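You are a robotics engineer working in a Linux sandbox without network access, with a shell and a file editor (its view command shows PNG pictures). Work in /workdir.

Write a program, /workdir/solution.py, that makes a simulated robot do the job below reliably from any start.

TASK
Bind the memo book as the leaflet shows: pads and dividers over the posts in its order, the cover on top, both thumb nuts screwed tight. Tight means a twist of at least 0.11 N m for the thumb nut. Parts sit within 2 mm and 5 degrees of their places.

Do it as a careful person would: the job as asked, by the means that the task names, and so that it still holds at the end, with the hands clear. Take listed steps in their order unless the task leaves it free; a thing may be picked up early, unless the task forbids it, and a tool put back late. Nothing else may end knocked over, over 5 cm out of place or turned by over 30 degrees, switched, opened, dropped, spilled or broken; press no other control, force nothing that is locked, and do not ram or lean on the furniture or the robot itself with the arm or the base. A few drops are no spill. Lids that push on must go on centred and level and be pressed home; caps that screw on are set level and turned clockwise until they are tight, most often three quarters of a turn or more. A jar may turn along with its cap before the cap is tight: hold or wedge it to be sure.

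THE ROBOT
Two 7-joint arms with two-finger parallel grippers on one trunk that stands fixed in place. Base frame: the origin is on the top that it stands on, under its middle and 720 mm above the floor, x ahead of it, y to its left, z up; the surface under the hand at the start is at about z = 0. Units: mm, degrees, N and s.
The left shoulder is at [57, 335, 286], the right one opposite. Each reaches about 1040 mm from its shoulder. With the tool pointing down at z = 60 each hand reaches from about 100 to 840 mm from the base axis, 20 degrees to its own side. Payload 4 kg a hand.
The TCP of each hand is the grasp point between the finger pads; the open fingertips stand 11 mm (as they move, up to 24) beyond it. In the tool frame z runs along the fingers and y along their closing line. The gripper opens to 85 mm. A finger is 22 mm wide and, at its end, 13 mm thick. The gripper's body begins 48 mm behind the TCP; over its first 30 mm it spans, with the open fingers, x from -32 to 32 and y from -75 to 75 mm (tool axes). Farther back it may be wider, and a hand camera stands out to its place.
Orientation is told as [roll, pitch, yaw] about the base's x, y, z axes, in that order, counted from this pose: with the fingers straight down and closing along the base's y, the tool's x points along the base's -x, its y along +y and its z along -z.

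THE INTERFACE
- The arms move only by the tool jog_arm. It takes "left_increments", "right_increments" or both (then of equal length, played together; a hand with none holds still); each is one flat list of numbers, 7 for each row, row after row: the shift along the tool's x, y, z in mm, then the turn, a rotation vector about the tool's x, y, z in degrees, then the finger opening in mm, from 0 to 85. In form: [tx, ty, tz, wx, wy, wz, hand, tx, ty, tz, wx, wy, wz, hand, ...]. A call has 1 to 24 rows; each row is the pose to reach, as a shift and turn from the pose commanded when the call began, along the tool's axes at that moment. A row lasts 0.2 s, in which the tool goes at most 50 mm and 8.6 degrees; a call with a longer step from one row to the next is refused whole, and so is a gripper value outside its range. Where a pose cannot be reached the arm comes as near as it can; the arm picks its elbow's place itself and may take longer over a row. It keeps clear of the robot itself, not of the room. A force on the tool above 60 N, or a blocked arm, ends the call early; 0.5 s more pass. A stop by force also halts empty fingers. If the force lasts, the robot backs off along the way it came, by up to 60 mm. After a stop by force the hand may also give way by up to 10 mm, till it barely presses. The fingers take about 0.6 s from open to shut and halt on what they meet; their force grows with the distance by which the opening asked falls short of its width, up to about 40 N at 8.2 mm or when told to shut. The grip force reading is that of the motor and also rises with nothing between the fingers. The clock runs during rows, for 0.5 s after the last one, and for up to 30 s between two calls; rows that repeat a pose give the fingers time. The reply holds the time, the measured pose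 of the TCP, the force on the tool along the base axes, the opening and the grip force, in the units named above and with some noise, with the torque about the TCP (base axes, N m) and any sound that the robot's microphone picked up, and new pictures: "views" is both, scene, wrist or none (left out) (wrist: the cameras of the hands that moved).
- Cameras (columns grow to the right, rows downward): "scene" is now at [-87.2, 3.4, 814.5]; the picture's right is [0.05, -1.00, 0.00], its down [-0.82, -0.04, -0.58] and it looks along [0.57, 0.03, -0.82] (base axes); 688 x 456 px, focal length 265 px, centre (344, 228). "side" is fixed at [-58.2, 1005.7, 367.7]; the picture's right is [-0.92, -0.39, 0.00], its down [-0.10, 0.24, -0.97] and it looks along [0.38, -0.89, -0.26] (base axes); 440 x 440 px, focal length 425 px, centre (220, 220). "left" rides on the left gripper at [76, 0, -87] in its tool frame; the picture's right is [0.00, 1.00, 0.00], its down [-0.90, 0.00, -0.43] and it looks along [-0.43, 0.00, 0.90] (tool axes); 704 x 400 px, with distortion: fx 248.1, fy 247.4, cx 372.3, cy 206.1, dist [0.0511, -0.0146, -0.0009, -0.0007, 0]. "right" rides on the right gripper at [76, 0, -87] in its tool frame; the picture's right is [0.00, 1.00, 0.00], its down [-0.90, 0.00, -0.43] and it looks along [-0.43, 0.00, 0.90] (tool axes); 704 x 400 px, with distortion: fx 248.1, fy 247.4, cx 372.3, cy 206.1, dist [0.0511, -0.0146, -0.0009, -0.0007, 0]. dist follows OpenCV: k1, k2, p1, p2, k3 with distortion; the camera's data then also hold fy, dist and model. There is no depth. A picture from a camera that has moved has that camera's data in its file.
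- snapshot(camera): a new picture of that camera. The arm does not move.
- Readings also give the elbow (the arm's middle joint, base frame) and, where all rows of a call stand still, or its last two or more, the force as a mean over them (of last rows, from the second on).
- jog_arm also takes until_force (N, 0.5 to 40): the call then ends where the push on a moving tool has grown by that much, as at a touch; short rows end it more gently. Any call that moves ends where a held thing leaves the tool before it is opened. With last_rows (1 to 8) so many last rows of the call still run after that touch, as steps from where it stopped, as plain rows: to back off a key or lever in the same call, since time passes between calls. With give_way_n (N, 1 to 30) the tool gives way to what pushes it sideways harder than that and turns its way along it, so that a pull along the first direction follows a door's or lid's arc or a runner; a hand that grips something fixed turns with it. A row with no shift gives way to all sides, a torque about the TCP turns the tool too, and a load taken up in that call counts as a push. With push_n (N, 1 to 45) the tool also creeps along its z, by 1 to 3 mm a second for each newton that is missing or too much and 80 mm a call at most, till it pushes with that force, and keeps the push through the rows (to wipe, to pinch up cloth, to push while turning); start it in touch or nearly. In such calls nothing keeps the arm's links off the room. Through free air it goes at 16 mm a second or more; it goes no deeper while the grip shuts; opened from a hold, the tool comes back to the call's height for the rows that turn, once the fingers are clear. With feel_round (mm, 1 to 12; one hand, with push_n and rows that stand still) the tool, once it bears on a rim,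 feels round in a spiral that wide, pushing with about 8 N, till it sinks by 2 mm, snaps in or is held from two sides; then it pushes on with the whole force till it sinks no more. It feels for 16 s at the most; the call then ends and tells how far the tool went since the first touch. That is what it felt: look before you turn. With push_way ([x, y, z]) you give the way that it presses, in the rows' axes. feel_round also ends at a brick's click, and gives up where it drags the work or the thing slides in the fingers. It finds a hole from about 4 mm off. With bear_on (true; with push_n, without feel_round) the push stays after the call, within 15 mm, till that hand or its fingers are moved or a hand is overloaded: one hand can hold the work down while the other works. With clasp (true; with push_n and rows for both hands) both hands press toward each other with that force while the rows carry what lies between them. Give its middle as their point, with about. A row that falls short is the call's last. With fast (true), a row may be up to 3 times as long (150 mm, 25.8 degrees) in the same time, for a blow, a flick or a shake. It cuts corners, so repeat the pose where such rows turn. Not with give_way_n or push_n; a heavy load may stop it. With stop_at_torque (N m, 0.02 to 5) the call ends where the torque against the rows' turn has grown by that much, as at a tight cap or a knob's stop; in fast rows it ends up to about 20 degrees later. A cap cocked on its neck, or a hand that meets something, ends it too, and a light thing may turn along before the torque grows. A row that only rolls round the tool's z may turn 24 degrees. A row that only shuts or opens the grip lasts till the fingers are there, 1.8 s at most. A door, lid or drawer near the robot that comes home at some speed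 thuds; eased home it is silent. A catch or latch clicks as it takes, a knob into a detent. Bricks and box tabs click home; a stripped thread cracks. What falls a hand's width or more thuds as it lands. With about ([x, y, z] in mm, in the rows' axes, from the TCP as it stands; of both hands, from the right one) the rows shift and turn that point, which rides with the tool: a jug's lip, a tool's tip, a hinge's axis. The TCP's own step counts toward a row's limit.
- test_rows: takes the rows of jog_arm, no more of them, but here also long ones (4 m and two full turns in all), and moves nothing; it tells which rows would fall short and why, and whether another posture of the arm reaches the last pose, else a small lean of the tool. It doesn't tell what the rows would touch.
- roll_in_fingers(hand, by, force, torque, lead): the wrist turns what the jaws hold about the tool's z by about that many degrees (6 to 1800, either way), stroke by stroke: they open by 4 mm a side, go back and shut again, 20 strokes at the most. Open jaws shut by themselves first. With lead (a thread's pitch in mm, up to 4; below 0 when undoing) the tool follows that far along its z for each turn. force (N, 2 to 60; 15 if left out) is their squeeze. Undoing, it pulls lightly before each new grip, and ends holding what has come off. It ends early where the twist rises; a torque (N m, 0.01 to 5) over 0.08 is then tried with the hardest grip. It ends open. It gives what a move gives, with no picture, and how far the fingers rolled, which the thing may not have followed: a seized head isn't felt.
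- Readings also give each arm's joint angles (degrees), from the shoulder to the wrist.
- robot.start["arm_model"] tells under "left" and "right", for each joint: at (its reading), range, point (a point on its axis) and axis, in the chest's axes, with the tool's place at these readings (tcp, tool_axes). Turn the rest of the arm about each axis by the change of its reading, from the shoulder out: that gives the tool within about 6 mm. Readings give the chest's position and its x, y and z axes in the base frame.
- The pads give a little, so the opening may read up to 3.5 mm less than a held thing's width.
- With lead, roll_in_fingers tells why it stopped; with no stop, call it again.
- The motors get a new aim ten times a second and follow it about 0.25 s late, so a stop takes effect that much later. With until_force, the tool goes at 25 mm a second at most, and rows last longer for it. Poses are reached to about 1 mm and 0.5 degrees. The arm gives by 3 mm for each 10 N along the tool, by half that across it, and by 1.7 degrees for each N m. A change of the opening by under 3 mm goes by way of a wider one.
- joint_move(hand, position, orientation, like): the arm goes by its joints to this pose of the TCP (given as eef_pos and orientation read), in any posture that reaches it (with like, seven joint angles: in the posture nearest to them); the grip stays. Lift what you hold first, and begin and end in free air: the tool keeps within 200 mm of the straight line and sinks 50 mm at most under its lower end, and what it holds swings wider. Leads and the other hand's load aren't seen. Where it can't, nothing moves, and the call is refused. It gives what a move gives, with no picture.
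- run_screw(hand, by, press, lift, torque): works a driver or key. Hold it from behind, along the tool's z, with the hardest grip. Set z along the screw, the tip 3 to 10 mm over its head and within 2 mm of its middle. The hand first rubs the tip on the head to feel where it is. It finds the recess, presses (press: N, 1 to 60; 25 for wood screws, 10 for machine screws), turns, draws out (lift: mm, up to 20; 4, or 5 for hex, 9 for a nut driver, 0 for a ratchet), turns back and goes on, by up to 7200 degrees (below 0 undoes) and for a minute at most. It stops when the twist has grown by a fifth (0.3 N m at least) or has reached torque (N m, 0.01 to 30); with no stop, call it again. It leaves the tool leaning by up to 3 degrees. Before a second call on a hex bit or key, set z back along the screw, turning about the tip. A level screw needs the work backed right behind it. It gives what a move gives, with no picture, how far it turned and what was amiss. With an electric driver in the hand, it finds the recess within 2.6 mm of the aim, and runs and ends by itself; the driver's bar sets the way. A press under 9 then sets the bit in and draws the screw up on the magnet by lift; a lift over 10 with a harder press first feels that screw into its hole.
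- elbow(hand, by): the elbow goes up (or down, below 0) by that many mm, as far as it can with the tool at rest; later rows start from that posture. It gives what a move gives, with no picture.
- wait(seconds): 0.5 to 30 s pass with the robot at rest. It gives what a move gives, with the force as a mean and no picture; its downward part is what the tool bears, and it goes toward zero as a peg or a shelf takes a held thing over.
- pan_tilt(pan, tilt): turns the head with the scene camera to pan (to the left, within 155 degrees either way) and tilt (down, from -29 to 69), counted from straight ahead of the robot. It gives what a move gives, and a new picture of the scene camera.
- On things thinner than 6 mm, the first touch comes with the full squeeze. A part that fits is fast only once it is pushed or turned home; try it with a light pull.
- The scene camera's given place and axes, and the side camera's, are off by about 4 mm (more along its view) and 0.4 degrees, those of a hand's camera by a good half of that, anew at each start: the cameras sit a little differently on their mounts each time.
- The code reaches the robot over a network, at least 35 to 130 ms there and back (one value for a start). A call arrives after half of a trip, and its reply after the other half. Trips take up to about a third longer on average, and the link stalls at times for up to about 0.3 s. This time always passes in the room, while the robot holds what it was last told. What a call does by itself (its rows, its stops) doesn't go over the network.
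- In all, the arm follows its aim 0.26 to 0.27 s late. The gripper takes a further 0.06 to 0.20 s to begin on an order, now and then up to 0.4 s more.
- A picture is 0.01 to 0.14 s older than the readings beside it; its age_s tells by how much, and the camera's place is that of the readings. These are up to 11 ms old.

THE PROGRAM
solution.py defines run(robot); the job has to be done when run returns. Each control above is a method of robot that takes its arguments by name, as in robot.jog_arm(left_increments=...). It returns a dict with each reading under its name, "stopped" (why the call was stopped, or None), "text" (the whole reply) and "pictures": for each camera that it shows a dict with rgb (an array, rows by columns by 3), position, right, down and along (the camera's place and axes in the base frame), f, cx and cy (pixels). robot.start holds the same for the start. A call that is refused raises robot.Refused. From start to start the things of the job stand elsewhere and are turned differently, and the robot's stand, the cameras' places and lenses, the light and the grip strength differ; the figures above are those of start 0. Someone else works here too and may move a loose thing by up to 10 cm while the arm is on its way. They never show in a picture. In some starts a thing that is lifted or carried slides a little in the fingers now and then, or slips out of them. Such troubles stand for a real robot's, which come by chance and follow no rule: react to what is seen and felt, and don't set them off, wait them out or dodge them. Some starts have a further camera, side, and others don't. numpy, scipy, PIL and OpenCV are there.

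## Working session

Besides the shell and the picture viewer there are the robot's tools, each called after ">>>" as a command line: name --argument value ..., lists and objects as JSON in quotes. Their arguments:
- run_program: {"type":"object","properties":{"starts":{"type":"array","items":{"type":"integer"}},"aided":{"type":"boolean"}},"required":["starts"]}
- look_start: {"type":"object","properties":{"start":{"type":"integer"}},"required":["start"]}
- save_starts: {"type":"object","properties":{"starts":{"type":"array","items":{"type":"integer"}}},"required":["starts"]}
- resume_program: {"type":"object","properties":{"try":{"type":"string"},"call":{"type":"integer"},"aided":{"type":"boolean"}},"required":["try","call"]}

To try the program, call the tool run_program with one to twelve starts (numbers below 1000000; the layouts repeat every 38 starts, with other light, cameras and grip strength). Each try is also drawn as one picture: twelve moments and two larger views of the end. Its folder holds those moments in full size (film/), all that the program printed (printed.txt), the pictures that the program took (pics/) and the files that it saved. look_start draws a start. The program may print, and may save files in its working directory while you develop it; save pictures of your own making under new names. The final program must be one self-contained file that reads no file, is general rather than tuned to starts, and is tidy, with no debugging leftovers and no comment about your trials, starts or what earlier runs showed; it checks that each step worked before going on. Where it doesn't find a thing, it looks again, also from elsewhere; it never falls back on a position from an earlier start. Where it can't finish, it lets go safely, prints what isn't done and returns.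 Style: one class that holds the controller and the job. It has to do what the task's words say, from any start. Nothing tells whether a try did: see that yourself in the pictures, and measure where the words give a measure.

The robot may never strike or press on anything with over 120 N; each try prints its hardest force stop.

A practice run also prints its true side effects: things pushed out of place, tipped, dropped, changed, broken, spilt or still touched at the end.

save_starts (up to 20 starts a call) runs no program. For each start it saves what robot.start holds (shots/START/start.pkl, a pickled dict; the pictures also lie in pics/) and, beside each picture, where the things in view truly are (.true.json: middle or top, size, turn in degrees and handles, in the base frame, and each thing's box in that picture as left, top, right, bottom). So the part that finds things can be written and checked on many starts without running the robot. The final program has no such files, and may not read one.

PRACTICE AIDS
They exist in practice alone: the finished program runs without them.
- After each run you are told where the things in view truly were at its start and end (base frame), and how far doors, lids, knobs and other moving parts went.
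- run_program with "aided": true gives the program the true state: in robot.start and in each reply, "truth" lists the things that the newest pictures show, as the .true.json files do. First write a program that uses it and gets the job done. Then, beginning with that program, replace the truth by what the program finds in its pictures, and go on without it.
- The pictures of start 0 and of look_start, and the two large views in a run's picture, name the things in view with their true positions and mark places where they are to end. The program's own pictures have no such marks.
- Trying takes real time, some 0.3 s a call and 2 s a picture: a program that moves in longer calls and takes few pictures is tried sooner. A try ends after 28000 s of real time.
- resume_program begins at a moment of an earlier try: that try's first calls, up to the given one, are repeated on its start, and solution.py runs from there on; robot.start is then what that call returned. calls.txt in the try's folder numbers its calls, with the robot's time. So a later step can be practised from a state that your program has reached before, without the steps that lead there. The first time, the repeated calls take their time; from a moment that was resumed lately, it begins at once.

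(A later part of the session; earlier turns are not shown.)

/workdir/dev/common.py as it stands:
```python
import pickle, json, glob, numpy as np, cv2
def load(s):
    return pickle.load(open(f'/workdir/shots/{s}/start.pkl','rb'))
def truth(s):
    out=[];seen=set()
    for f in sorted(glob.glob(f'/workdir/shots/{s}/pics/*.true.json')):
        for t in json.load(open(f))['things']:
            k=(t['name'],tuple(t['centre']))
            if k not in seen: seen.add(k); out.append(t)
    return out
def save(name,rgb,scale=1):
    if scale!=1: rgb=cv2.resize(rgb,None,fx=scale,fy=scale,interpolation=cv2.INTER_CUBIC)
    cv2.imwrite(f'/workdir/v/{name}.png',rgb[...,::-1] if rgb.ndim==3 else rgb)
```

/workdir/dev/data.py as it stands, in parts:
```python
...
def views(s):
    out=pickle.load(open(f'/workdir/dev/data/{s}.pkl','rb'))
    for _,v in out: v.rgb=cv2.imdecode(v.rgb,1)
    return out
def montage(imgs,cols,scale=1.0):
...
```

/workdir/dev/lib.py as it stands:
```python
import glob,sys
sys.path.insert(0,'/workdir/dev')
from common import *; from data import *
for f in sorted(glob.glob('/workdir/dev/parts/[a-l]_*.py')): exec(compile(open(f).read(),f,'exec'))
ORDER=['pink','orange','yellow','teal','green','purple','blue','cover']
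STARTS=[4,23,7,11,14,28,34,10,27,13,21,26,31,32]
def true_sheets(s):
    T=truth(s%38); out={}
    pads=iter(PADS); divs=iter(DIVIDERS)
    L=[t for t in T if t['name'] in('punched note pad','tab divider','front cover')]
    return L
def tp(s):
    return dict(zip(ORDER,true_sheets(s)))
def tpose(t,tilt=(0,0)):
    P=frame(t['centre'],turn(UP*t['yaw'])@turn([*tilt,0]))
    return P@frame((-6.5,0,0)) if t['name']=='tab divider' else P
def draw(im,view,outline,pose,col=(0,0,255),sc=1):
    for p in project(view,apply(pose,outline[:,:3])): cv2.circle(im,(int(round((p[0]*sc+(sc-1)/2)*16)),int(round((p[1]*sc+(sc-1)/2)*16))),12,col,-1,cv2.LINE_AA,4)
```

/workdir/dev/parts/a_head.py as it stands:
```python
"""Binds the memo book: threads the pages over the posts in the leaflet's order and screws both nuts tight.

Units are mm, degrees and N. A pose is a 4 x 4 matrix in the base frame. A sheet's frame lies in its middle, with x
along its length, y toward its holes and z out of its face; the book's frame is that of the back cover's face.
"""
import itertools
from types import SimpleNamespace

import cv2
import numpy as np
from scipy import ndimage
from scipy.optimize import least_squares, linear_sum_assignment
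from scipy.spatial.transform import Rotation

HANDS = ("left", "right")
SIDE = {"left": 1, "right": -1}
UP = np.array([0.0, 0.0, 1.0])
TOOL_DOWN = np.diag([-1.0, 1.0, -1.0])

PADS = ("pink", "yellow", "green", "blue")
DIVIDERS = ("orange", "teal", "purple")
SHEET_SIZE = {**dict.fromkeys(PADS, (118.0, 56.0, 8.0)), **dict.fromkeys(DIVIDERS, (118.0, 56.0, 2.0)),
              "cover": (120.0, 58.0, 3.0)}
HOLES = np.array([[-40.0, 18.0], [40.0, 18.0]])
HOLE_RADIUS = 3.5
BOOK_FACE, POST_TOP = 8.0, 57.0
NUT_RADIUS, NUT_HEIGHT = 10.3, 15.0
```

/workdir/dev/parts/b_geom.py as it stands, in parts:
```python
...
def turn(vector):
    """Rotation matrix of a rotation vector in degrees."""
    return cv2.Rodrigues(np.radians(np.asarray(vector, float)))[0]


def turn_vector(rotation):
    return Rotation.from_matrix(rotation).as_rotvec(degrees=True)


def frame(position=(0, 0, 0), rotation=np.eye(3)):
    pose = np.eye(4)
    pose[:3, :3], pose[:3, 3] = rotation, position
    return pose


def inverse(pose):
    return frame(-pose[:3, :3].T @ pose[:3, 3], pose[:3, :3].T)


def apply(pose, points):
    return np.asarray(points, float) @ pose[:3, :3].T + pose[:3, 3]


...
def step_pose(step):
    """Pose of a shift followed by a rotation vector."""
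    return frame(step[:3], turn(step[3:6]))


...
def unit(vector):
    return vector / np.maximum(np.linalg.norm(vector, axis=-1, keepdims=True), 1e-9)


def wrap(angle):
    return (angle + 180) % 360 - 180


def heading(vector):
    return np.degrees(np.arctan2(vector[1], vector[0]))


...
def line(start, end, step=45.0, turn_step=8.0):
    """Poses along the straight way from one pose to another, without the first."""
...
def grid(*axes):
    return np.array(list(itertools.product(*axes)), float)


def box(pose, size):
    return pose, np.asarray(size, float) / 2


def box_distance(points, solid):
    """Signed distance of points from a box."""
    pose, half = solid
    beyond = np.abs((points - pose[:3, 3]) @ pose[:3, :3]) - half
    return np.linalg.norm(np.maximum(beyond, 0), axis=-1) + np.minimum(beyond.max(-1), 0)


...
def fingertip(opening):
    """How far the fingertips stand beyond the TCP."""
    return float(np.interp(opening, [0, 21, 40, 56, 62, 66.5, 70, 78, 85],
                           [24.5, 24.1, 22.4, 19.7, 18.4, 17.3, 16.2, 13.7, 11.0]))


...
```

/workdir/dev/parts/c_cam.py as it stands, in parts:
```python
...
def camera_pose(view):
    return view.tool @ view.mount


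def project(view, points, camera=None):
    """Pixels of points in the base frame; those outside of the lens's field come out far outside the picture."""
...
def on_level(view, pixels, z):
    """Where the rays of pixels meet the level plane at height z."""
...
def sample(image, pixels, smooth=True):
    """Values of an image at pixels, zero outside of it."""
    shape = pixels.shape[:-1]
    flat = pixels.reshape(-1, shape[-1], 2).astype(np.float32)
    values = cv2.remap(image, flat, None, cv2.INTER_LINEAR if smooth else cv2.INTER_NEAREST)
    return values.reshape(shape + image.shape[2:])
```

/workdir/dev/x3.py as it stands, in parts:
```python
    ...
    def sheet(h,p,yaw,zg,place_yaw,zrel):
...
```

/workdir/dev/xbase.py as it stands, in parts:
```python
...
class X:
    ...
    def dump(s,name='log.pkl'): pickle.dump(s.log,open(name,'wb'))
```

View /workdir/v/a.png

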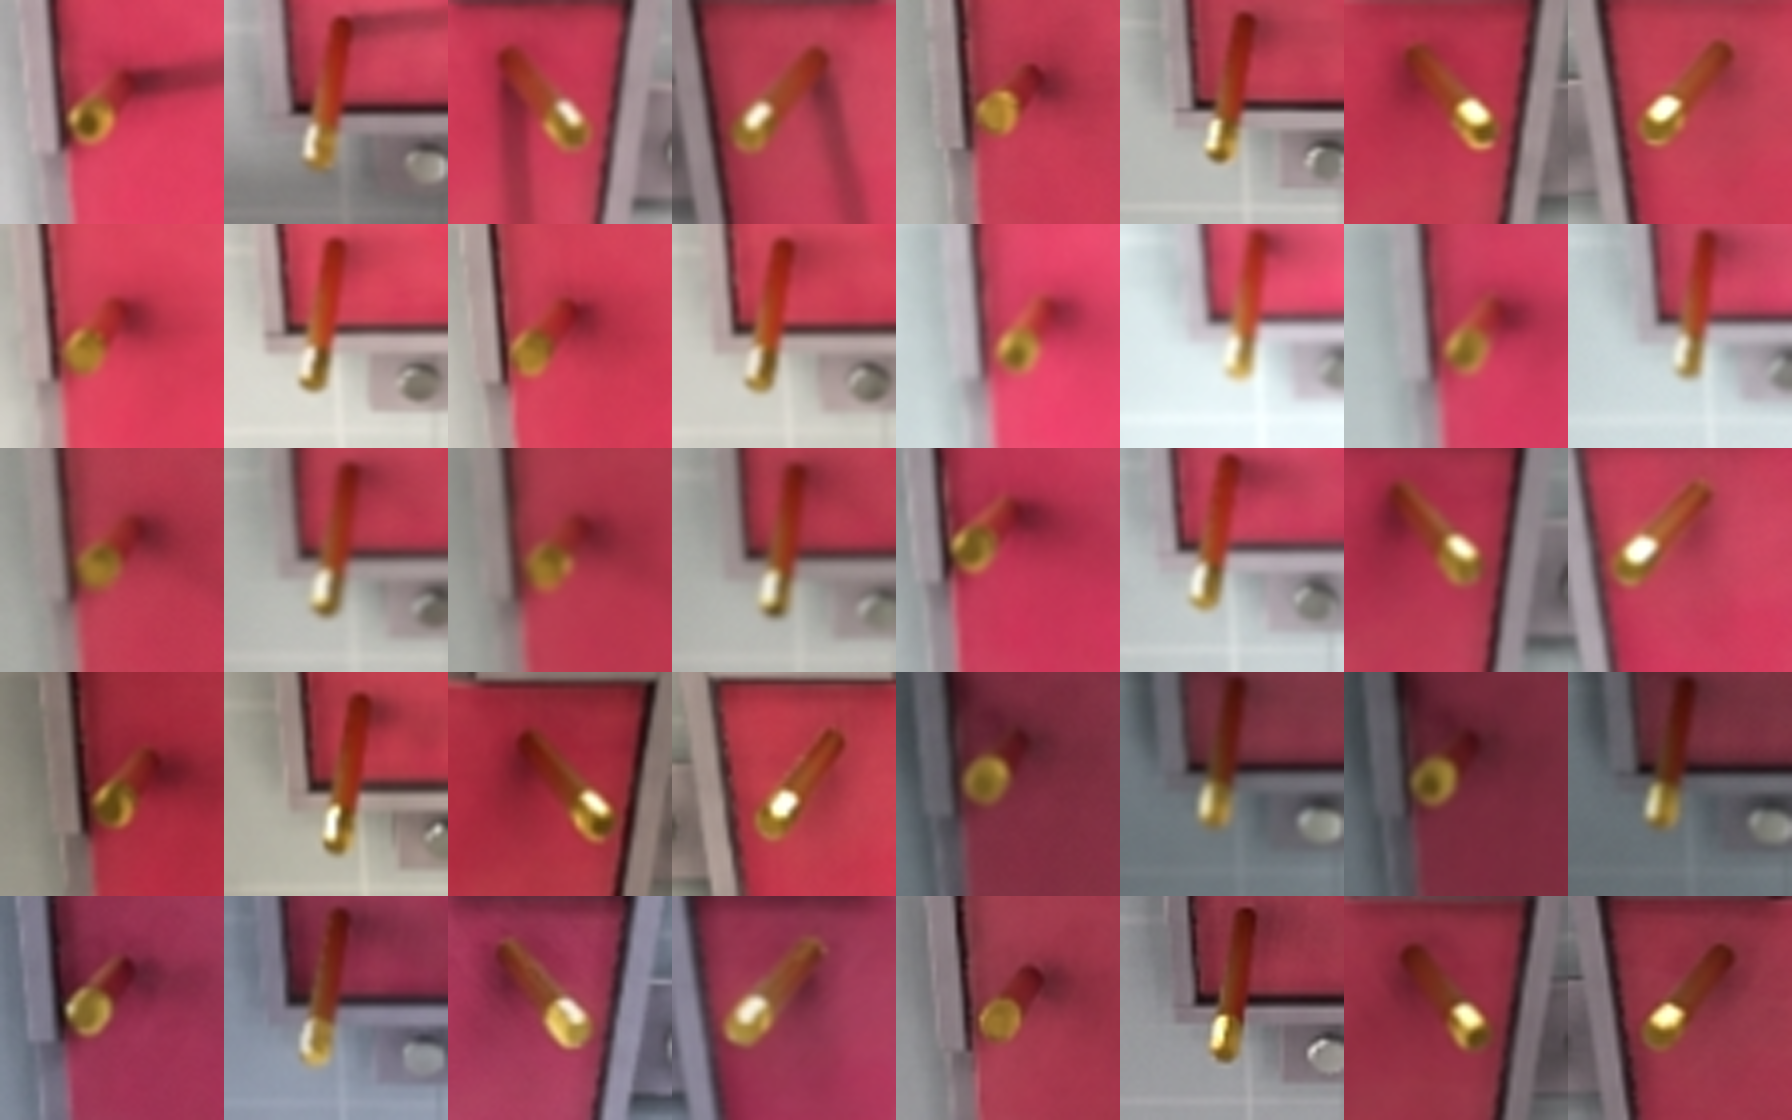

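View /workdir/v/b.png

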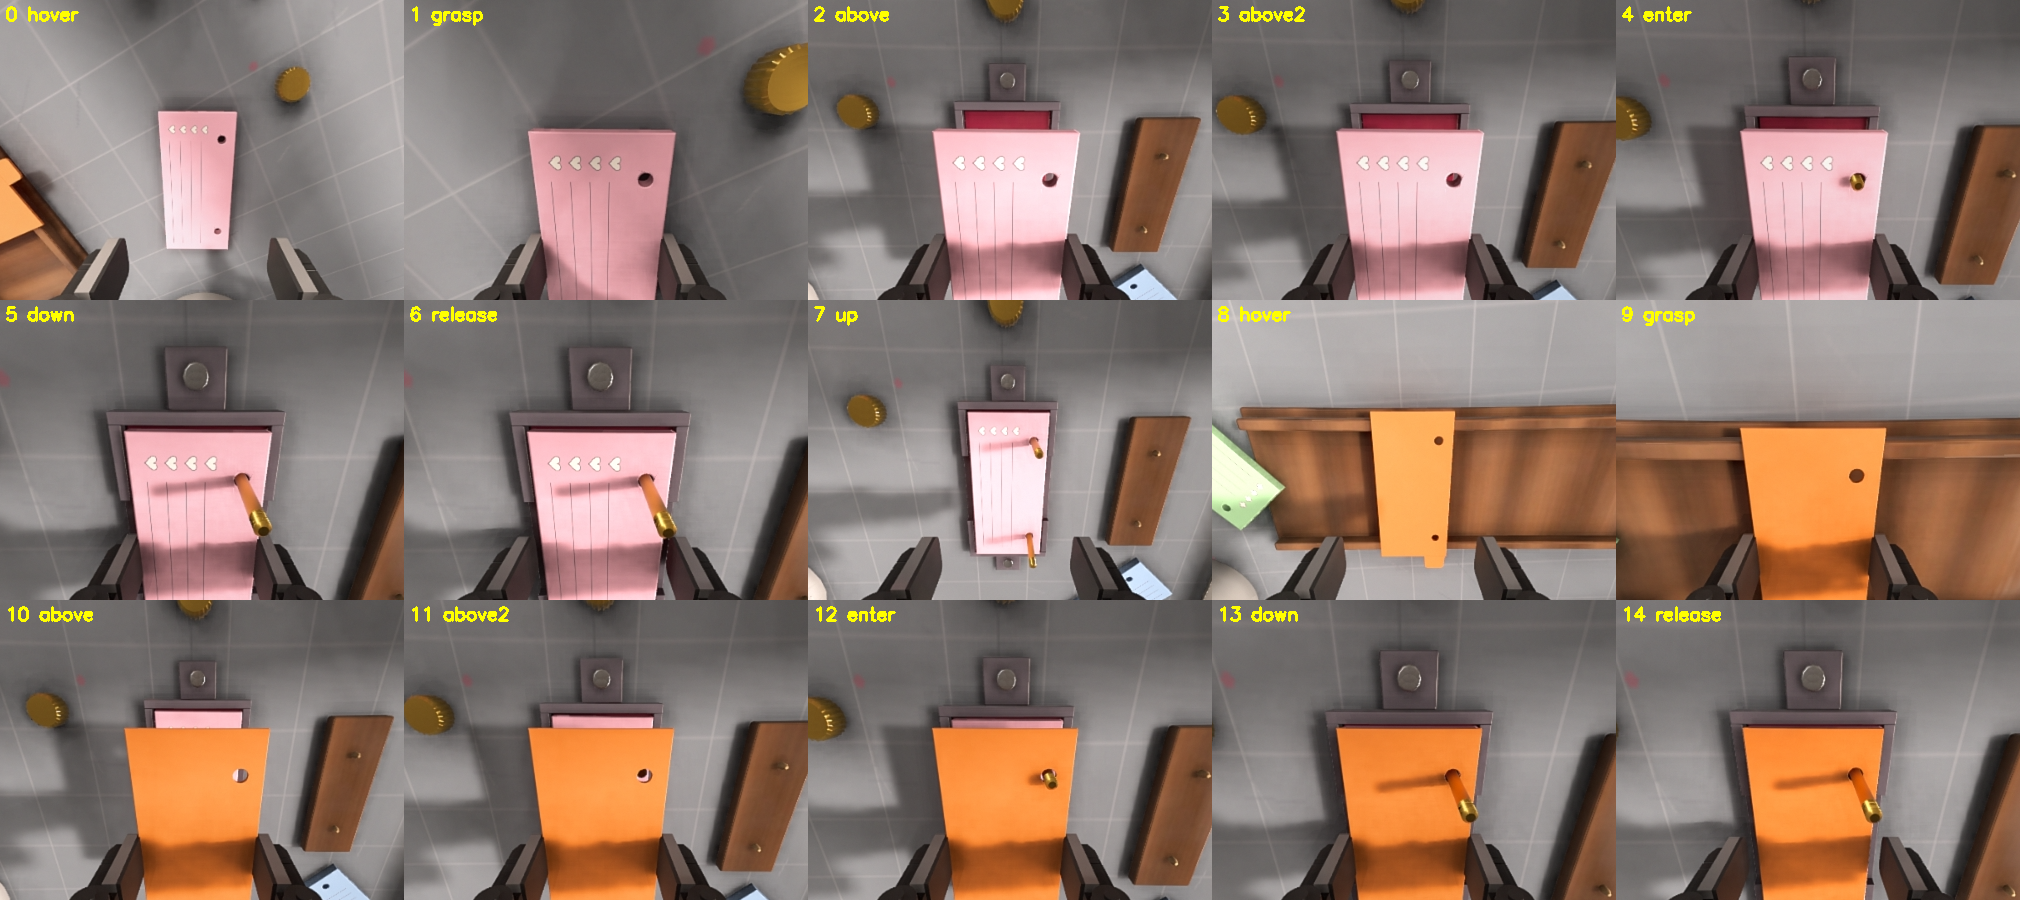

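```bash
cd /workdir/dev; cat > parts/d_fit.py <<'E'


def hand_mask(view):
    """Pixels that the camera's own hand does not hide."""
    free = np.full(view.rgb.shape[:2], 255, np.uint8)
    if view.opening is not None:
        half, tip = view.opening / 2, fingertip(view.opening)
        for sign in (-1, 1):
            finger = grid((-11.5, 11.5), (half, half + 10), (tip + 0.5, tip - 40))
            links = grid((-20, 20), (half - 2, half + 24), (tip - 40, tip - 46))
            knuckle = grid((-22, 22), (25, 75), (-48,))
            for part in (finger, np.vstack([finger[1::2], links]), np.vstack([links, knuckle])):
                corners = project(view, apply(view.tool, part * [1, sign, 1]))
                cv2.fillConvexPoly(free, cv2.convexHull(corners.round().astype(np.int32)), 0)
        free[-26:] = 0
    return cv2.erode(free, np.ones((5, 5), np.uint8), borderValue=0)


def tint_of(colours):
    """Colours without their brightness: red against blue, and green against both."""
    red, green, blue = np.moveaxis(np.log(np.asarray(colours, np.float32) + 8), -1, 0)
    return np.stack([0.707 * (red - blue), 0.816 * (green - (red + blue) / 2)], -1)


def prepare(view):
    """Adds what the searches need to a view: slopes, colours against the grey of the table, and the hand's mask."""
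    view.image = cv2.GaussianBlur(view.rgb.astype(np.float32), (0, 0), 0.5)
    view.slopes = [cv2.Sobel(view.image, cv2.CV_32F, *order, scale=1 / 8) for order in ((1, 0), (0, 1))]
    view.free, view.likeness = hand_mask(view), {}
    tint, light = tint_of(view.image), np.log(view.image.max(-1) + 8)
    rows, columns = np.mgrid[0:light.shape[0]:6, 0:light.shape[1]:6]
    usable = view.free[::6, ::6] > 0
    near = usable & (np.abs(on_level(view, np.dstack([columns, rows]), 0)[..., 0] - 230) < 240)
    usable = near if near.sum() > 300 else usable
    tints, lights, grey = tint[::6, ::6][usable], light[::6, ::6][usable], np.zeros(2)
    for spread in (0.2, 0.1, 0.05, 0.03, 0.03):
        weights = np.exp(-((tints - grey) ** 2).sum(1) / 2 / spread ** 2) * np.where(lights < 5.47, 1, 0.1) + 1e-12
        grey = weights @ tints / weights.sum()
    view.tint = tint - grey.astype(np.float32)
    view.light = light - np.float32(np.average(lights, weights=weights))
    return view


def ramp(value, low, high):
    return np.clip((value - low) / (high - low), 0, 1)


def colour_match(tint, light, name):
    hue, spread, weakest, strongest, darkest, lightest = COLOURS[name]
    cosine, sine = float(np.cos(np.radians(hue))), float(np.sin(np.radians(hue)))
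    along, aside = tint[..., 0] * cosine + tint[..., 1] * sine, np.abs(tint[..., 1] * cosine - tint[..., 0] * sine)
    return (ramp(along, 0.6 * weakest, 1.4 * weakest) * ramp(along, 1.15 * strongest, 0.9 * strongest)
            * ramp(along * float(np.tan(np.radians(spread))) - aside, -0.03, 0.0)
            * ramp(light, darkest - 0.1, darkest + 0.1) * ramp(light, lightest + 0.1, lightest - 0.1))


def likeness(view, name):
    """How much each pixel looks like a material; 'pad' is any pad's colour, also where it is bleached to white."""
    if name not in view.likeness:
        if name == "pad":
            white = ramp(view.light, 0.1, 0.28) * ramp(np.linalg.norm(view.tint, axis=-1), 0.2, 0.1)
            match = np.max([white] + [colour_match(view.tint, view.light, pad) for pad in PADS], axis=0)
        elif name == "cover":
            match = cv2.morphologyEx(likeness(view, "crimson"), cv2.MORPH_CLOSE, np.ones((9, 9), np.uint8))
        else:
            match = colour_match(view.tint, view.light, name)
        view.likeness[name] = match.astype(np.float32)
    return view.likeness[name]


# ------------------------------------------------------------------------------------------------ fitting outlines
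# An outline is an array of points on edges. Each row holds the place, the direction away from the material and a
# kind: the depth of the side below a rim, SMALL for a small circle, or FLANK for the upright side of a round thing.

SMALL, FLANK = 0.0, -1.0


def circle(count):
    angles = np.arange(count) * 2 * np.pi / count
    return np.c_[np.cos(angles), np.sin(angles), np.zeros(count)]


def ring(centre, radius, kind, count):
    """The outline of a level circle; a negative radius makes it a hole."""
    return np.c_[centre + circle(count) * abs(radius), circle(count) * np.sign(radius), np.full(count, kind)]


def slab_outline(size, holes=(), spacing=5.0):
    half, rows = np.array(size) / 2, []
    for axis, sign in itertools.product((0, 1), (-1, 1)):
        outward, along = np.eye(3)[axis] * sign, np.eye(3)[1 - axis]
        for place in np.linspace(-1, 1, int(size[1 - axis] / spacing)) * (half[1 - axis] - 3):
            rows.append([*(outward * half + along * place + UP * half), *outward, size[2]])
    return np.vstack([rows] + [ring(np.r_[hole, half[2]], -HOLE_RADIUS, SMALL, 10) for hole in holes])


def post_outline(lowest):
    """Both posts in the book's frame, as far as they stand above a height."""
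    top = POST_TOP - BOOK_FACE
    heights = np.r_[top - 1, top - 3, top - 5, np.arange(top - 7, lowest + 3, -4)]
    return np.vstack([ring(np.r_[hole, z], np.interp(top - z, (0, 8), (TIP_RADIUS, POST_RADIUS)), FLANK, 24)
                      for hole in HOLES for z in heights] + [ring(np.r_[hole, top], TIP_RADIUS, SMALL, 12) for hole in HOLES])


def is_hidden(view, points, solids):
    """Whether boxes stand between the camera and points."""
    hidden = np.zeros(points.shape[:-1], bool)
    for pose, half in solids:
        eye, ends = (apply(inverse(pose), p) for p in (camera_pose(view)[:3, 3], points))
        reach = 1 / np.where(ends == eye, 1e-9, ends - eye)
        first, second = (-half - [1, 1, 0] - eye) * reach, (half + [1, 1, 0] - eye) * reach
        enter, leave = np.minimum(first, second).max(-1), np.maximum(first, second).min(-1)
        hidden |= (enter < leave) & (enter < 0.998) & (leave > 0)
    return hidden


def find_edges(view, outline, pose, reach, material=None, cover=()):
    """Looks across the visible edges of an outline for steps in the picture."""
    to_eye = apply(inverse(pose), camera_pose(view)[:3, 3]) - outline[:, :3]
    facing = (unit(to_eye * [1, 1, 0]) * outline[:, 3:6]).sum(1)
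    upper = outline[(outline[:, 6] != FLANK) | (np.abs(facing) < 0.131)]
    edges = np.vstack([upper, outline[(facing > 0) & (outline[:, 6] > 0)]])
    lower = np.arange(len(edges)) >= len(upper)
    points, outward, kind = edges[:, :3] - np.outer(lower * edges[:, 6], UP), edges[:, 3:6], edges[:, 6]
    tangent = np.where((kind == FLANK)[:, None], UP, np.cross(UP, outward))
    pixels, beside, beyond = project(view, apply(pose, [points, points + tangent, points + outward]))
    along = unit(beside - pixels)
    across = along[:, ::-1] * [1, -1]
    across *= np.sign(((beyond - pixels) * across).sum(1))[:, None]
    offsets = np.arange(-reach, reach + 0.1, 0.5 if reach < 7 else 1.0)
    track = pixels[:, None] + offsets[:, None] * across[:, None]
    slopes = np.stack([sample(slope, track) for slope in view.slopes], -1)
    step, slant = (np.linalg.norm((slopes * way[:, None, None]).sum(-1), axis=-1) for way in (across, along))
    peak = step >= ndimage.maximum_filter1d(step, 3, axis=1, mode="constant", cval=1e9)
    strength = np.maximum(step - slant - 1.0, 0)
    weights = peak * strength / (strength + 7) * (sample(view.free, track, False) > 0)
    if material:
        inside, outside = (sample(likeness(view, material), track + shift * across[:, None]) for shift in (-2.5, 2.5))
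        fitting = 0.1 + 0.9 * inside * (1 - 0.65 * outside)
        weights *= np.where(lower[:, None], np.maximum(fitting, 0.35 * (1 - outside)), np.where(kind[:, None] > 0, fitting, 1))
    weights[(kind == SMALL)[:, None] & (np.abs(offsets) > 4)] = 0
    seen = (sample(view.free, pixels[:, None], False)[:, 0] > 0) & ~is_hidden(view, apply(pose, points), cover)
    return SimpleNamespace(view=view, points=points[seen], pixels=pixels[seen], across=across[seen], offsets=offsets,
                           weights=weights[seen], kind=kind[seen], lower=lower[seen])


def settle(found, jacobian, leeway, gone):
    """The step that lays an outline on the steps found beside it, trusting near ones more and more."""
    weights, offsets = np.vstack([edges.weights for edges in found]), found[0].offsets
    step, stiffness = np.zeros(len(leeway)), 1 / np.maximum(leeway, 1e-3) ** 2
    for spread in np.geomspace(offsets[-1] / 2, offsets[-1] / 5, 6):
        shares = weights * np.exp(-((offsets - (jacobian @ step)[:, None]) / spread) ** 2 / 2)
        total = shares.sum(1) + 1e-9
        trusted = jacobian.T * (total / (total + 0.15)) / spread ** 2
        step = np.linalg.solve(trusted @ jacobian + np.diag(stiffness), trusted @ (shares @ offsets / total) - stiffness * gone)
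    return step


NUDGES = np.array([step_pose(step) for step in np.eye(6) * 0.05])


def slopes_of(edges, poses, cameras=None):
    """How far the edges move across themselves per unit of each nudge of the thing or of the camera."""
    moved = [project(edges.view, apply(pose, edges.points), camera) for pose, camera in zip(poses, cameras or [None] * 6)]
    return ((np.array(moved) - edges.pixels) * edges.across).sum(-1).T / 0.05


def step_between(start, pose):
    gone = inverse(start) @ pose
    return np.r_[gone[:3, 3], turn_vector(gone[:3, :3])]


def fit_outline(views, outline, pose, leeway, reaches, material=None, cover=()):
    """Moves a pose till the outline lies on edges in all views; leeway is the expected error of its six values."""
    start = pose
    for reach in reaches:
        found = [find_edges(view, outline, pose, reach, material, cover) for view in views]
        jacobian = np.vstack([slopes_of(edges, pose @ NUDGES) for edges in found])
        pose = pose @ step_pose(settle(found, jacobian, np.array(leeway, float), step_between(start, pose)))
    return pose


def fit_mount(views, outline, pose, reaches):
    """Like fit_outline for a level thing at a known height, but also finds how the camera truly sits on its hand."""
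    start, stated = pose, views[0].mount
    leeway = np.array([9, 9, 0, 0, 0, 3, 2, 2, 4, 0.2, 0.2, 0.2])
    for reach in reaches:
        found = [find_edges(view, outline, pose, reach) for view in views]
        jacobian = np.vstack([np.hstack([slopes_of(edges, pose @ NUDGES),
                                         slopes_of(edges, [pose] * 6, list(camera_pose(edges.view) @ NUDGES))]) for edges in found])
        step = settle(found, jacobian, leeway, np.r_[step_between(start, pose), step_between(stated, views[0].mount)])
        pose, mount = pose @ step_pose(step[:6]), views[0].mount @ step_pose(step[6:])
        for view in views:
            view.mount = mount
    return pose, mount


def support(views, outline, pose, material=None, cover=()):
    """The shares of an outline's rim and of its small circles that lie on edges, and how often the rim is in view."""
    found = [find_edges(view, outline, pose, 2.5, material, cover) for view in views]
    hit = np.concatenate([np.minimum((edges.weights * np.exp(-(edges.offsets / 1.3) ** 4)).max(1, initial=0) / 0.25, 1)
                          for edges in found])
    kind, lower = (np.concatenate([getattr(edges, part) for edges in found]) for part in ("kind", "lower"))
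    rim, small = kind != SMALL, kind == SMALL
    return SimpleNamespace(rim=hit[rim].sum() / (rim.sum() + 5), holes=hit[small].sum() / (small.sum() + 2),
                           in_view=((kind > 0) & ~lower).sum() / max((outline[:, 6] > 0).sum(), 1))
E
python - <<'E'
s=open('parts/a_head.py').read()
s=s.replace("BOOK_FACE, POST_TOP = 8.0, 57.0\n","BOOK_FACE, POST_TOP, POST_RADIUS, TIP_RADIUS = 8.0, 57.0, 2.5, 1.7\n")
s+='''
# Against the table's grey: hue, its spread, weakest and strongest tint, darkest and lightest brightness.
COLOURS = {"pink": (-33, 18, 0.06, 0.33, 0.05, 9), "yellow": (22, 7, 0.08, 0.65, 0.15, 9),
           "green": (62, 30, 0.06, 0.27, 0.0, 9), "blue": (180, 18, 0.06, 0.28, -0.3, 9),
           "orange": (9, 4, 0.17, 1.4, 0.12, 9), "teal": (147, 12, 0.2, 1.4, -9, 9),
           "purple": (-105, 18, 0.14, 0.6, -0.5, 9), "crimson": (-42, 11, 0.3, 1.6, -9, 9),
           "wood": (-3, 5, 0.15, 0.75, -9, 0.2), "brass": (17, 5, 0.45, 1.4, -9, 0.4)}
'''
open('parts/a_head.py','w').write(s)
E
cat >> lib.py <<'E'
BOOK={13:(290,-420),14:(290,-320),17:(290,-320),18:(290,180),25:(290,-420)}
def tbook(s):
    B=[t['centre'] for t in truth(s%38) if t['name']=='back cover']; B=B[0] if B else BOOK[s%38]
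    return frame((B[0],B[1],8),turn(UP*-90))
E
cat > t5.py <<'E'
from lib import *
ims=[]; ims2=[]
for s in STARTS:
    V=views(s)
    for h in HANDS:
        W=[prepare(v) for g,v in V if g=='book' and v.camera==h]
        if len(W)<2: continue
        m0=W[0].mount; O=post_outline(0)
        P=fit_outline(W,O,tbook(s),(4,4,0,0,0,1),(8,))
        P,m=fit_mount(W,O,tbook(s),(8,6,4,2.5,2.5))
        sc=support(W,O,P)
        each=[step_between(P,fit_outline([v],O,P,(3,3,0,0,0,2),(2.5,2.5)))[[0,1,5]] for v in W]
        print(s,h[0],len(W),step_between(tbook(s),P)[[0,1,5]].round(1),step_between(m0,m).round(2),round(sc.rim,2),round(sc.holes,2),np.abs(each).max(0).round(2))
        if len(ims2)<3 and s in(4,10):
            v=W[0]; ims2.append(sample(v.rgb,project(v,apply(P,np.dstack([*np.meshgrid(np.arange(-100,100,.25),np.arange(50,-50,-.25)),np.full((400,800),4.)])))))
            v=W[1]; ims2.append(sample(v.rgb,project(v,apply(P,np.dstack([*np.meshgrid(np.arange(-100,100,.25),np.arange(50,-50,-.25)),np.full((400,800),4.)])))))
for i in ims2:
    for x in range(0,800,40): cv2.line(i,(x,0),(x,8),(0,0,255))
    for y in range(0,400,40): cv2.line(i,(0,y),(8,y),(0,0,255))
save('a',montage(ims2,2))
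E
python t5.py
```

```text
4 l 3 [-0.1  0.  -0.2] [ 2.55 -0.02  0.55 -0.05  0.16  0.04] 0.88 0.81 [0.11 0.07 0.12]
4 r 3 [-0.2 -0.2 -0.1] [1.12 0.44 0.63 0.1  0.16 0.05] 0.8 0.77 [0.5  0.37 0.63]
23 l 3 [-0.  0.  0.] [ 1.32  0.6   1.8   0.02 -0.16 -0.01] 0.83 0.86 [0.36 0.28 0.37]
23 r 3 [ 0.1  0.1 -0.5] [ 0.41  0.56  1.17 -0.09 -0.11 -0.05] 0.82 0.78 [0.38 0.21 0.13]
7 l 3 [-0.3  0.6 -0. ] [-1.2   0.71 -1.16  0.1   0.16  0.09] 0.75 0.77 [0.06 0.17 0.29]
7 r 3 [-0.2  0.2 -0.2] [ 2.68  0.03 -3.36  0.07  0.08  0.02] 0.82 0.68 [0.13 0.1  0.29]
11 l 3 [-0.   0.2  0.1] [ 0.87  0.4   3.89 -0.08  0.14  0.06] 0.86 0.86 [0.05 0.1  0.11]
11 r 3 [-1.5 -0.2  1. ] [-0.8  -1.01  0.41  0.12  0.02  0.02] 0.67 0.32 [0.11 0.35 0.63]
14 l 3 [-0.1 -0.2 -0.1] [0.64 1.88 0.43 0.06 0.17 0.07] 0.82 0.87 [0.22 0.4  0.14]
14 r 3 [-0.2  0.   0. ] [ 0.42  0.42  0.17  0.09 -0.04 -0.03] 0.75 0.78 [0.05 0.05 0.23]
28 l 3 [0.2 0.  0.2] [-0.97 -2.28 -0.74 -0.05  0.16  0.05] 0.83 0.75 [0.16 0.16 0.55]
28 r 3 [ 1.5  0.3 -1.2] [ 1.89  1.02  2.44  0.24  0.   -0.03] 0.59 0.33 [0.97 0.75 1.05]
34 l 3 [ 0.1 -0.2 -0.2] [ 1.52  1.36  5.31 -0.01  0.01  0.02] 0.79 0.39 [0.31 0.14 1.19]
34 r 3 [ 0.3 -0.2 -0.1] [-1.65 -1.81  1.71  0.   -0.02  0.02] 0.82 0.79 [0.16 0.16 0.38]
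10 l 3 [ 0.  -0.   0.1] [ 0.54  0.62 -2.42 -0.15 -0.08 -0.04] 0.65 0.66 [0.09 0.06 0.18]
10 r 3 [-0.   0.3 -0. ] [ 2.38  1.01 -0.96 -0.31 -0.16 -0.1 ] 0.7 0.77 [0.3  0.22 0.51]
27 l 3 [0.3 0.1 0.2] [ 2.34 -0.31  1.52 -0.31 -0.07 -0.07] 0.76 0.69 [0.54 0.42 0.78]
27 r 3 [-0.   0.3 -0.2] [ 1.7  -1.55  2.81 -0.58  0.04 -0.01] 0.86 0.81 [0.58 0.43 0.23]
13 l 3 [ 1.2  0.1 -0.4] [-0.02  1.06  3.33 -0.06 -0.37  0.  ] 0.82 0.69 [0.22 0.11 0.16]
13 r 3 [-0.   0.1 -0. ] [-0.49 -0.08 -1.68 -0.11  0.18  0.09] 0.85 0.79 [0.12 0.08 0.37]
21 l 3 [-0.2  0.2 -0. ] [-0.11  1.31 -3.95 -0.35 -0.01 -0.01] 0.85 0.85 [0.51 0.27 0.21]
21 r 3 [-0.2  0.2 -0.3] [-0.52  0.33  1.35  0.18 -0.16 -0.07] 0.8 0.81 [0.2  0.11 0.21]
26 l 3 [-0.   0.1 -0.4] [ 0.68  1.47 -4.91  0.03  0.14  0.05] 0.84 0.85 [0.23 0.13 0.53]
26 r 3 [ 0.1 -0.  -0. ] [-1.86 -1.28  1.57 -0.14  0.01 -0.03] 0.83 0.86 [0.23 0.23 0.37]
31 l 3 [-0.   0.2 -0.3] [ 0.51  0.72  5.89 -0.09  0.16  0.08] 0.8 0.71 [0.23 0.18 0.26]
31 r 3 [-0.2  0.1 -0.4] [ 0.83  1.17  3.5  -0.03  0.18  0.07] 0.83 0.72 [0.14 0.23 0.44]
32 l 3 [-0.1  0.1 -0.1] [-1.06 -0.25  4.18 -0.03  0.26  0.13] 0.88 0.83 [0.1  0.18 0.53]
32 r 3 [-0.2  1.   0.2] [ 0.07  0.32 -1.08  0.04 -0.07 -0.01] 0.8 0.76 [0.15 0.17 0.14]
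```

View /workdir/v/a.png

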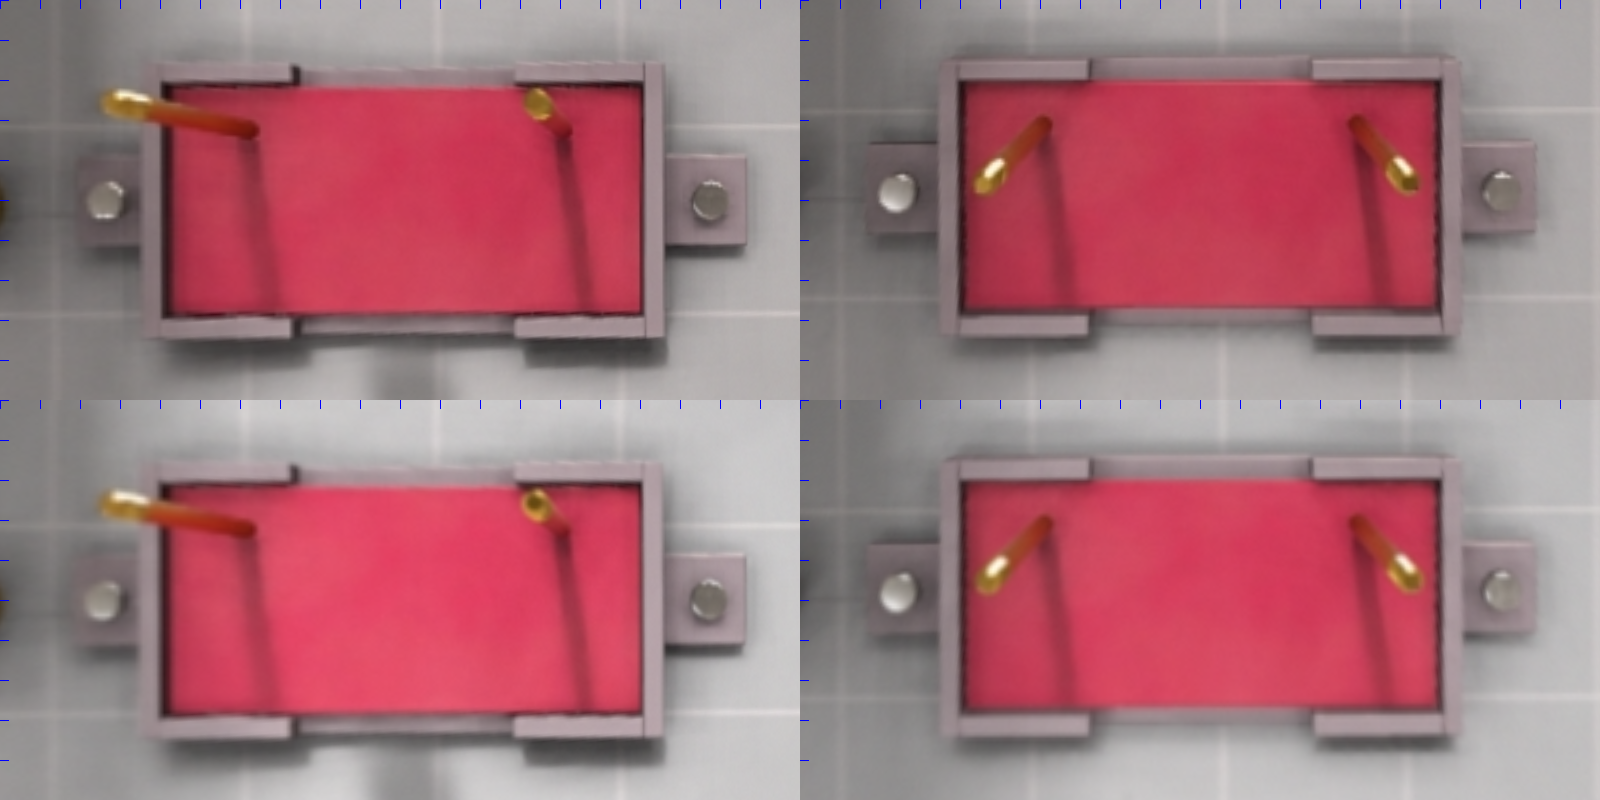

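```bash
cd /workdir/dev; cat > parts/e_find.py <<'E'


# -------------------------------------------------------------------------------------------------- finding things

CELL = 3.0


def plan_of(views, material, centre, radius, z, cover=()):
    """A plan of where a material is seen on a level, nearer pictures counting more, and of what is seen at all."""
    steps = np.arange(-radius, radius + 1, CELL)
    points = np.dstack([*np.meshgrid(centre[0] + steps, centre[1] + steps), np.full((len(steps),) * 2, z)])
    total, weight = np.zeros(points.shape[:2]), np.zeros(points.shape[:2])
    for view in views:
        pixels = project(view, points)
        seen = (sample(view.free, pixels, False) > 0) & ~is_hidden(view, points, cover)
        share = seen * (300 / np.linalg.norm(points - camera_pose(view)[:3, 3], axis=-1)) ** 4
        total, weight = total + share * sample(likeness(view, material), pixels), weight + share
    return SimpleNamespace(points=points, value=(total / (weight + 1e-3)).astype(np.float32), seen=weight > 2e-3)


def rectangles_on(plan, size, yaws, count, least, spacing=30.0):
    """The best places for a rectangle that is filled with a plan's material and stands out from what is round it."""
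    reach = int(np.hypot(*size[:2]) / 2 / CELL) + 4
    offsets = np.dstack(np.mgrid[-reach:reach + 1, -reach:reach + 1][::-1]) * CELL
    scores = []
    for yaw in yaws:
        beyond = (np.abs(offsets @ turn(UP * yaw)[:2, :2]) - np.array(size[:2]) / 2).max(-1)
        inside, border = ramp(beyond, 0, -4), ramp(beyond, 0, 3) * ramp(beyond, 12, 8)
        kernel = (inside / inside.sum() - 0.8 * border / border.sum()).astype(np.float32)
        scores.append(cv2.filter2D(plan.value, -1, kernel, borderType=cv2.BORDER_CONSTANT))
    best, which, found = np.max(scores, axis=0), np.argmax(scores, axis=0), []
    while len(found) < count and best.max() > least:
        cell = np.unravel_index(best.argmax(), best.shape)
        found.append(SimpleNamespace(pose=frame(plan.points[cell], turn(UP * yaws[which[cell]])), fill=float(best[cell])))
        best[np.linalg.norm(plan.points - plan.points[cell], axis=-1) < spacing] = 0
    return found


def views_of(views, point, most=3):
    """The nearest views that show a point."""
    showing = [view for view in views if sample(view.free, project(view, [[point]]), False)[0, 0]]
    return sorted(showing, key=lambda view: np.linalg.norm(camera_pose(view)[:3, 3] - point))[:most]


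def face_points(name, inset=4.0):
    length, width, height = SHEET_SIZE[name]
    return grid(np.linspace(-1, 1, 15) * (length / 2 - inset), np.linspace(-1, 1, 7) * (width / 2 - inset), [height / 2])


def seen_values(views, points, image_of, cover=()):
    """The values that the views show at those points that are not hidden from them."""
    values = []
    for view in views:
        pixels = project(view, points)[:, None]
        values.append(sample(image_of(view), pixels)[(sample(view.free, pixels, False)[:, 0] > 0)
                                                     & ~is_hidden(view, points, cover), 0])
    return np.concatenate(values)


def material_of(name):
    return "pad" if name in PADS else name


def judge_sheet(views, name, pose, cover=()):
    """A sheet at a pose, with a score up to 1 for how well its edges, holes and colour agree with the views."""
    material = material_of(name)
    edges = support(views, SHEET_OUTLINES[name], pose, material, cover)
    face = seen_values(views, apply(pose, face_points(name)), lambda view: likeness(view, material), cover)
    fill = face.sum() / (len(face) + 3)
    score = (0.75 * edges.rim + 0.25 * edges.holes) * ramp(fill, 0.1, 0.6) * ramp(edges.in_view, 0.05, 0.5)
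    return SimpleNamespace(name=name, pose=pose, score=float(score), holes=edges.holes,
                           open_share=len(face) / (len(views) * len(face_points(name))))


def fit_sheet(views, name, guesses, cover=(), leeway=(12, 12, 10, 15, 8, 12), reaches=(13, 7, 4, 2.5)):
    """The best pose of a sheet that can be reached from some guesses; its holes tell which way round it lies."""
    outline, material, fits = SHEET_OUTLINES[name], material_of(name), []
    for guess in guesses:
        pose = fit_outline(views, outline[outline[:, 6] > 0], guess, leeway, reaches[:-1], material, cover)
        for way in (pose, pose @ HALF_TURN):
            fits.append(judge_sheet(views, name, fit_outline(views, outline, way, leeway, reaches[-1:], material, cover), cover))
        if max(fit.score for fit in fits) > 0.88:
            break
    return max(fits, key=lambda fit: fit.score)


def leanings(pose):
    """Guesses at how a sheet may lie that was seen on a plan."""
    return [pose @ frame((0, 0, z), turn([roll, pitch, 0]))
            for z, roll, pitch in ((-3, 0, 0), (6, 0, 0), (0, 25, 0), (0, -25, 0), (-11, 0, 0), (0, 0, 11), (0, 0, -11))]


def pad_votes(views, pose):
    """Evidence for each pad colour; the walls of the holes keep their hue where the light bleaches the face."""
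    walls = np.vstack([ring(np.r_[hole, 3.0], radius, SMALL, 8)[:, :3] for hole in HOLES for radius in (1.0, 2.2)])
    votes = np.zeros(len(PADS))
    for points, weight in ((face_points(PADS[0]), 1.0), (walls, 0.5)):
        tints = seen_values(views, apply(pose, points), lambda view: view.tint)
        strength = ramp(np.linalg.norm(tints, axis=1), 0.05, 0.15)
        for index, pad in enumerate(PADS):
            off_hue = wrap(heading(tints.T) - COLOURS[pad][0]) / (COLOURS[pad][1] + 8)
            votes[index] += weight * (strength * np.exp(-off_hue ** 2)).sum() / len(points)
    return votes


def sheet_box(sheet):
    return box(sheet.pose, SHEET_SIZE[sheet.name])


def find_sheets(views, centre, radius, cover, skip):
    """All sheets that the views show round a place; pads come without their true names, but with votes for them."""
    found = []
    for name in (PADS[0], "cover", *DIVIDERS):
        plan = plan_of(views, material_of(name), centre, radius + 60, 15.0, cover)
        plan.value[skip(plan.points)] = 0
        fits, above = [], [sheet_box(sheet) for sheet in found if name in DIVIDERS]
        for guess in rectangles_on(plan, SHEET_SIZE[name], np.arange(0, 180, 6), 8 if name in PADS else 2,
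                                   0.05 if name in DIVIDERS else 0.15):
            near = views_of(views, guess.pose[:3, 3])
            if near and not any(box_distance(guess.pose[:3, 3], sheet_box(fit)) < 9 and fit.score > 0.8 for fit in fits):
                fit = fit_sheet(near, name, leanings(guess.pose), [*cover, *above])
                if fit.score > 0.4 and -4 < fit.pose[2, 3] < 45 and not skip(fit.pose[:3, 3]):
                    fit.votes, fit.distance = pad_votes(near, fit.pose), np.linalg.norm(camera_pose(near[0])[:3, 3] - fit.pose[:3, 3])
                    fits.append(fit)
        kept = []
        for fit in sorted(fits, key=lambda fit: -fit.score):
            if all(np.linalg.norm((fit.pose - other.pose)[:2, 3]) > 45 for other in kept):
                kept.append(fit)
        found += kept if name in PADS else kept[:1]
    return found


def jig_boxes(book):
    """The walls, the bed and the ears of the jig that holds the back cover."""
    parts = [((x * 63, 0, -2), (4, 68, 12)) for x in (-1, 1)] + [((x * 46.5, y * 32, -2), (37, 4, 12)) for x in (-1, 1) for y in (-1, 1)] \
        + [((0, 0, -5.5), (130, 68, 5)), ((0, 0, -4), (172, 22, 8))]
    return [box(book @ frame(place), size) for place, size in parts]


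BACK_COVER = slab_outline((120, 58, 0.01))


def book_walls(book):
    return [(pose, half - [1, 1, 0]) for pose, half in jig_boxes(book)[:6]]


def find_book(views):
    """The back cover: a plain crimson slab with two posts on it."""
    best = SimpleNamespace(score=0.0)
    for view in views:
        plan = plan_of([view], "crimson", (330, 0), 720, BOOK_FACE)
        for guess in rectangles_on(plan, (116, 54), np.arange(-120, -59, 6), 3, 0.45):
            pose = fit_outline([view], BACK_COVER, guess.pose, (10, 10, 0, 0, 0, 8), (6, 4, 2.5), "crimson")
            near = views_of(views, pose[:3, 3])
            inside = seen_values(near or [view], apply(pose, face_points("cover", 8)), lambda seen: likeness(seen, "crimson"))
            beside = seen_values([view], apply(pose, grid((-110, 0, 110), (-55, 55), [0])), lambda seen: np.linalg.norm(seen.tint, axis=-1))
            score = support([view], BACK_COVER, pose, "crimson").rim * guess.fill * inside.sum() / (len(inside) + 3) \
                * (0.5 + 0.5 * (beside < 0.06).sum() / 6)
            if score > best.score:
                best = SimpleNamespace(pose=pose, score=score)
    return best


def calibrate_on_book(views, book):
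    """The book's pose and the camera's place on its hand, from views that are turned against each other."""
    book = fit_outline(views, BACK_COVER, book, (15, 15, 0, 0, 0, 8), (24, 12), "crimson")
    whole = np.vstack([BACK_COVER, post_outline(0)])
    book, _ = fit_mount(views, BACK_COVER, book, (8, 5), "crimson", book_walls(book))
    book, mount = fit_mount(views, whole, book, (4, 2.5, 2.5), "crimson", book_walls(book))
    return book, mount, support(views, post_outline(0), book).rim
E
python - <<'E'
s=open('parts/d_fit.py').read()
s=s.replace("def fit_mount(views, outline, pose, reaches):","def fit_mount(views, outline, pose, reaches, material, cover):").replace("found = [find_edges(view, outline, pose, reach) for view in views]","found = [find_edges(view, outline, pose, reach, material, cover) for view in views]")
s=s.replace('''def is_hidden(view''','''SHEET_OUTLINES = {name: slab_outline(size, HOLES) for name, size in SHEET_SIZE.items()}
HALF_TURN = frame(rotation=turn(UP * 180))


def is_hidden(view''')
open('parts/d_fit.py','w').write(s)
E
cat > t5.py <<'E'
from lib import *
for s in STARTS:
    V=views(s)
    for h in HANDS:
        W=[prepare(v) for g,v in V if g=='book' and v.camera==h]
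        m0=W[0].mount; O=post_outline(0)
        P,m,sc=calibrate_on_book(W,tbook(s)@step_pose([6,-7,0,0,0,3]))
        each=[step_between(P,fit_outline([v],O,P,(3,3,0,0,0,2),(2.5,2.5)))[[0,1,5]] for v in W]
        print(s,h[0],step_between(tbook(s),P)[[0,1,5]].round(1),step_between(m0,m).round(1),round(sc,2),np.abs(each).max(0).round(1))
        M=pickle.load(open('data/mounts.pkl','rb')) if glob.glob('data/mounts.pkl') else {}
        M[s,h]=m; pickle.dump(M,open('data/mounts.pkl','wb'))
E
python t5.py
```

```text
4 l [-0.1  0.3 -0.1] [ 2.1  0.3 -0.7 -0.   0.3  0. ] 0.88 [0.1 0.2 0.5]
4 r [-0.1 -0.3 -0. ] [ 1.2  0.5  0.6 -0.   0.2  0. ] 0.76 [1.  0.2 0.6]
23 l [-0.   0.3  0.2] [ 1.6  1.4  0.5  0.2 -0.2  0. ] 0.85 [0.4 0.3 0.4]
23 r [ 0.2  0.4 -0.4] [ 0.3  1.2 -0.   0.  -0.1  0. ] 0.8 [0.6 0.2 0.2]
7 l [ 0.1 -0.2  0. ] [-1.   1.3 -0.6  0.1  0.2  0.1] 0.74 [1.1 0.3 0.1]
7 r [-0.8 -0.2  0. ] [ 3.3  0.6 -3.1  0.   0.  -0. ] 0.86 [1.4 0.6 0.4]
11 l [-0.   0.2  0.2] [ 0.6  0.5  3.4 -0.1  0.2  0.1] 0.88 [0.  0.1 0.1]
11 r [-0.  -0.5  0.1] [-1.2  0.5 -5.  -0.4 -0.2 -0.1] 0.77 [0.2 0.3 0.3]
14 l [-0.  0. -0.] [ 0.5  2.4 -0.3  0.2  0.2  0.1] 0.82 [0.4 0.3 0.2]
14 r [ 0.  -0.5 -0. ] [ 0.3 -1.4  2.2 -0.5 -0.  -0. ] 0.77 [0.6 0.3 0.2]
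28 l [ 0.  -0.4  0.1] [-0.7 -2.5 -0.1 -0.2  0.1 -0. ] 0.81 [0.3 0.4 0.3]
28 r [ 0.1 -0.2  0. ] [ 2.5  2.   4.2 -0.2  0.1  0. ] 0.86 [0.5 0.4 0.5]
34 l [ 0.2  0.2 -0. ] [ 1.6  3.  -0.9 -0.2  0.  -0.1] 0.86 [0.3 0.2 0.5]
34 r [0.2 0.2 0. ] [-1.4 -1.4  0.3  0.1 -0.1  0. ] 0.84 [0.3 0.1 0.5]
10 l [ 0.3 -0.2  0.1] [ 2.3 -0.9 -3.  -0.8 -0.6 -0.3] 0.66 [0.2 0.1 0.2]
10 r [ 0.  -0.1 -0.2] [ 2.9  1.9  0.8 -0.2 -0.3 -0.2] 0.69 [0.5 0.3 0.4]
27 l [ 0.1 -0.4  0.3] [ 2.2 -0.7  1.6 -0.6 -0.1 -0.1] 0.75 [0.1 0.8 0.7]
27 r [ 0.1 -0.1 -0.3] [ 1.5 -1.1  3.2 -0.6  0.1 -0. ] 0.88 [0.3 0.5 0.2]
13 l [ 1.5  0.3 -0.3] [-0.8  2.   0.5  0.  -0.1  0.2] 0.82 [0.2 0.2 0.4]
13 r [-0.   0.3 -0.1] [-0.6 -0.1 -2.6 -0.2  0.2  0.1] 0.85 [0.2 0.1 0.6]
21 l [-0.2  0.5  0.1] [-0.1  2.2 -5.  -0.1  0.  -0. ] 0.85 [0.4 0.3 0.4]
21 r [-0.   0.3 -0.3] [-0.6 -0.1  0.8 -0.1 -0.1 -0. ] 0.83 [0.9 0.3 0.4]
26 l [ 0.   0.3 -0.3] [ 0.6  2.  -6.1  0.1  0.2  0.1] 0.84 [0.1 0.2 0.6]
26 r [0.4 0.1 0. ] [-2.3 -1.5  1.1 -0.3  0.2 -0. ] 0.83 [0.7 0.1 0.5]
31 l [ 0.   0.3 -0. ] [ 0.7  0.7  5.1 -0.2  0.1  0. ] 0.77 [0.3 0.3 0.6]
31 r [-0.1 -0.4 -0.1] [ 1.7  1.   4.6 -0.3 -0.  -0. ] 0.79 [0.6 0.3 0.1]
32 l [ 0.   0.2 -0. ] [-1.3 -0.8  3.8 -0.3  0.3  0.2] 0.88 [0.3 0.2 0.5]
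32 r [-0.3  1.3  0.3] [ 0.4  0.7 -2.   0.  -0.2 -0.1] 0.8 [0.2 0.3 0.1]
```

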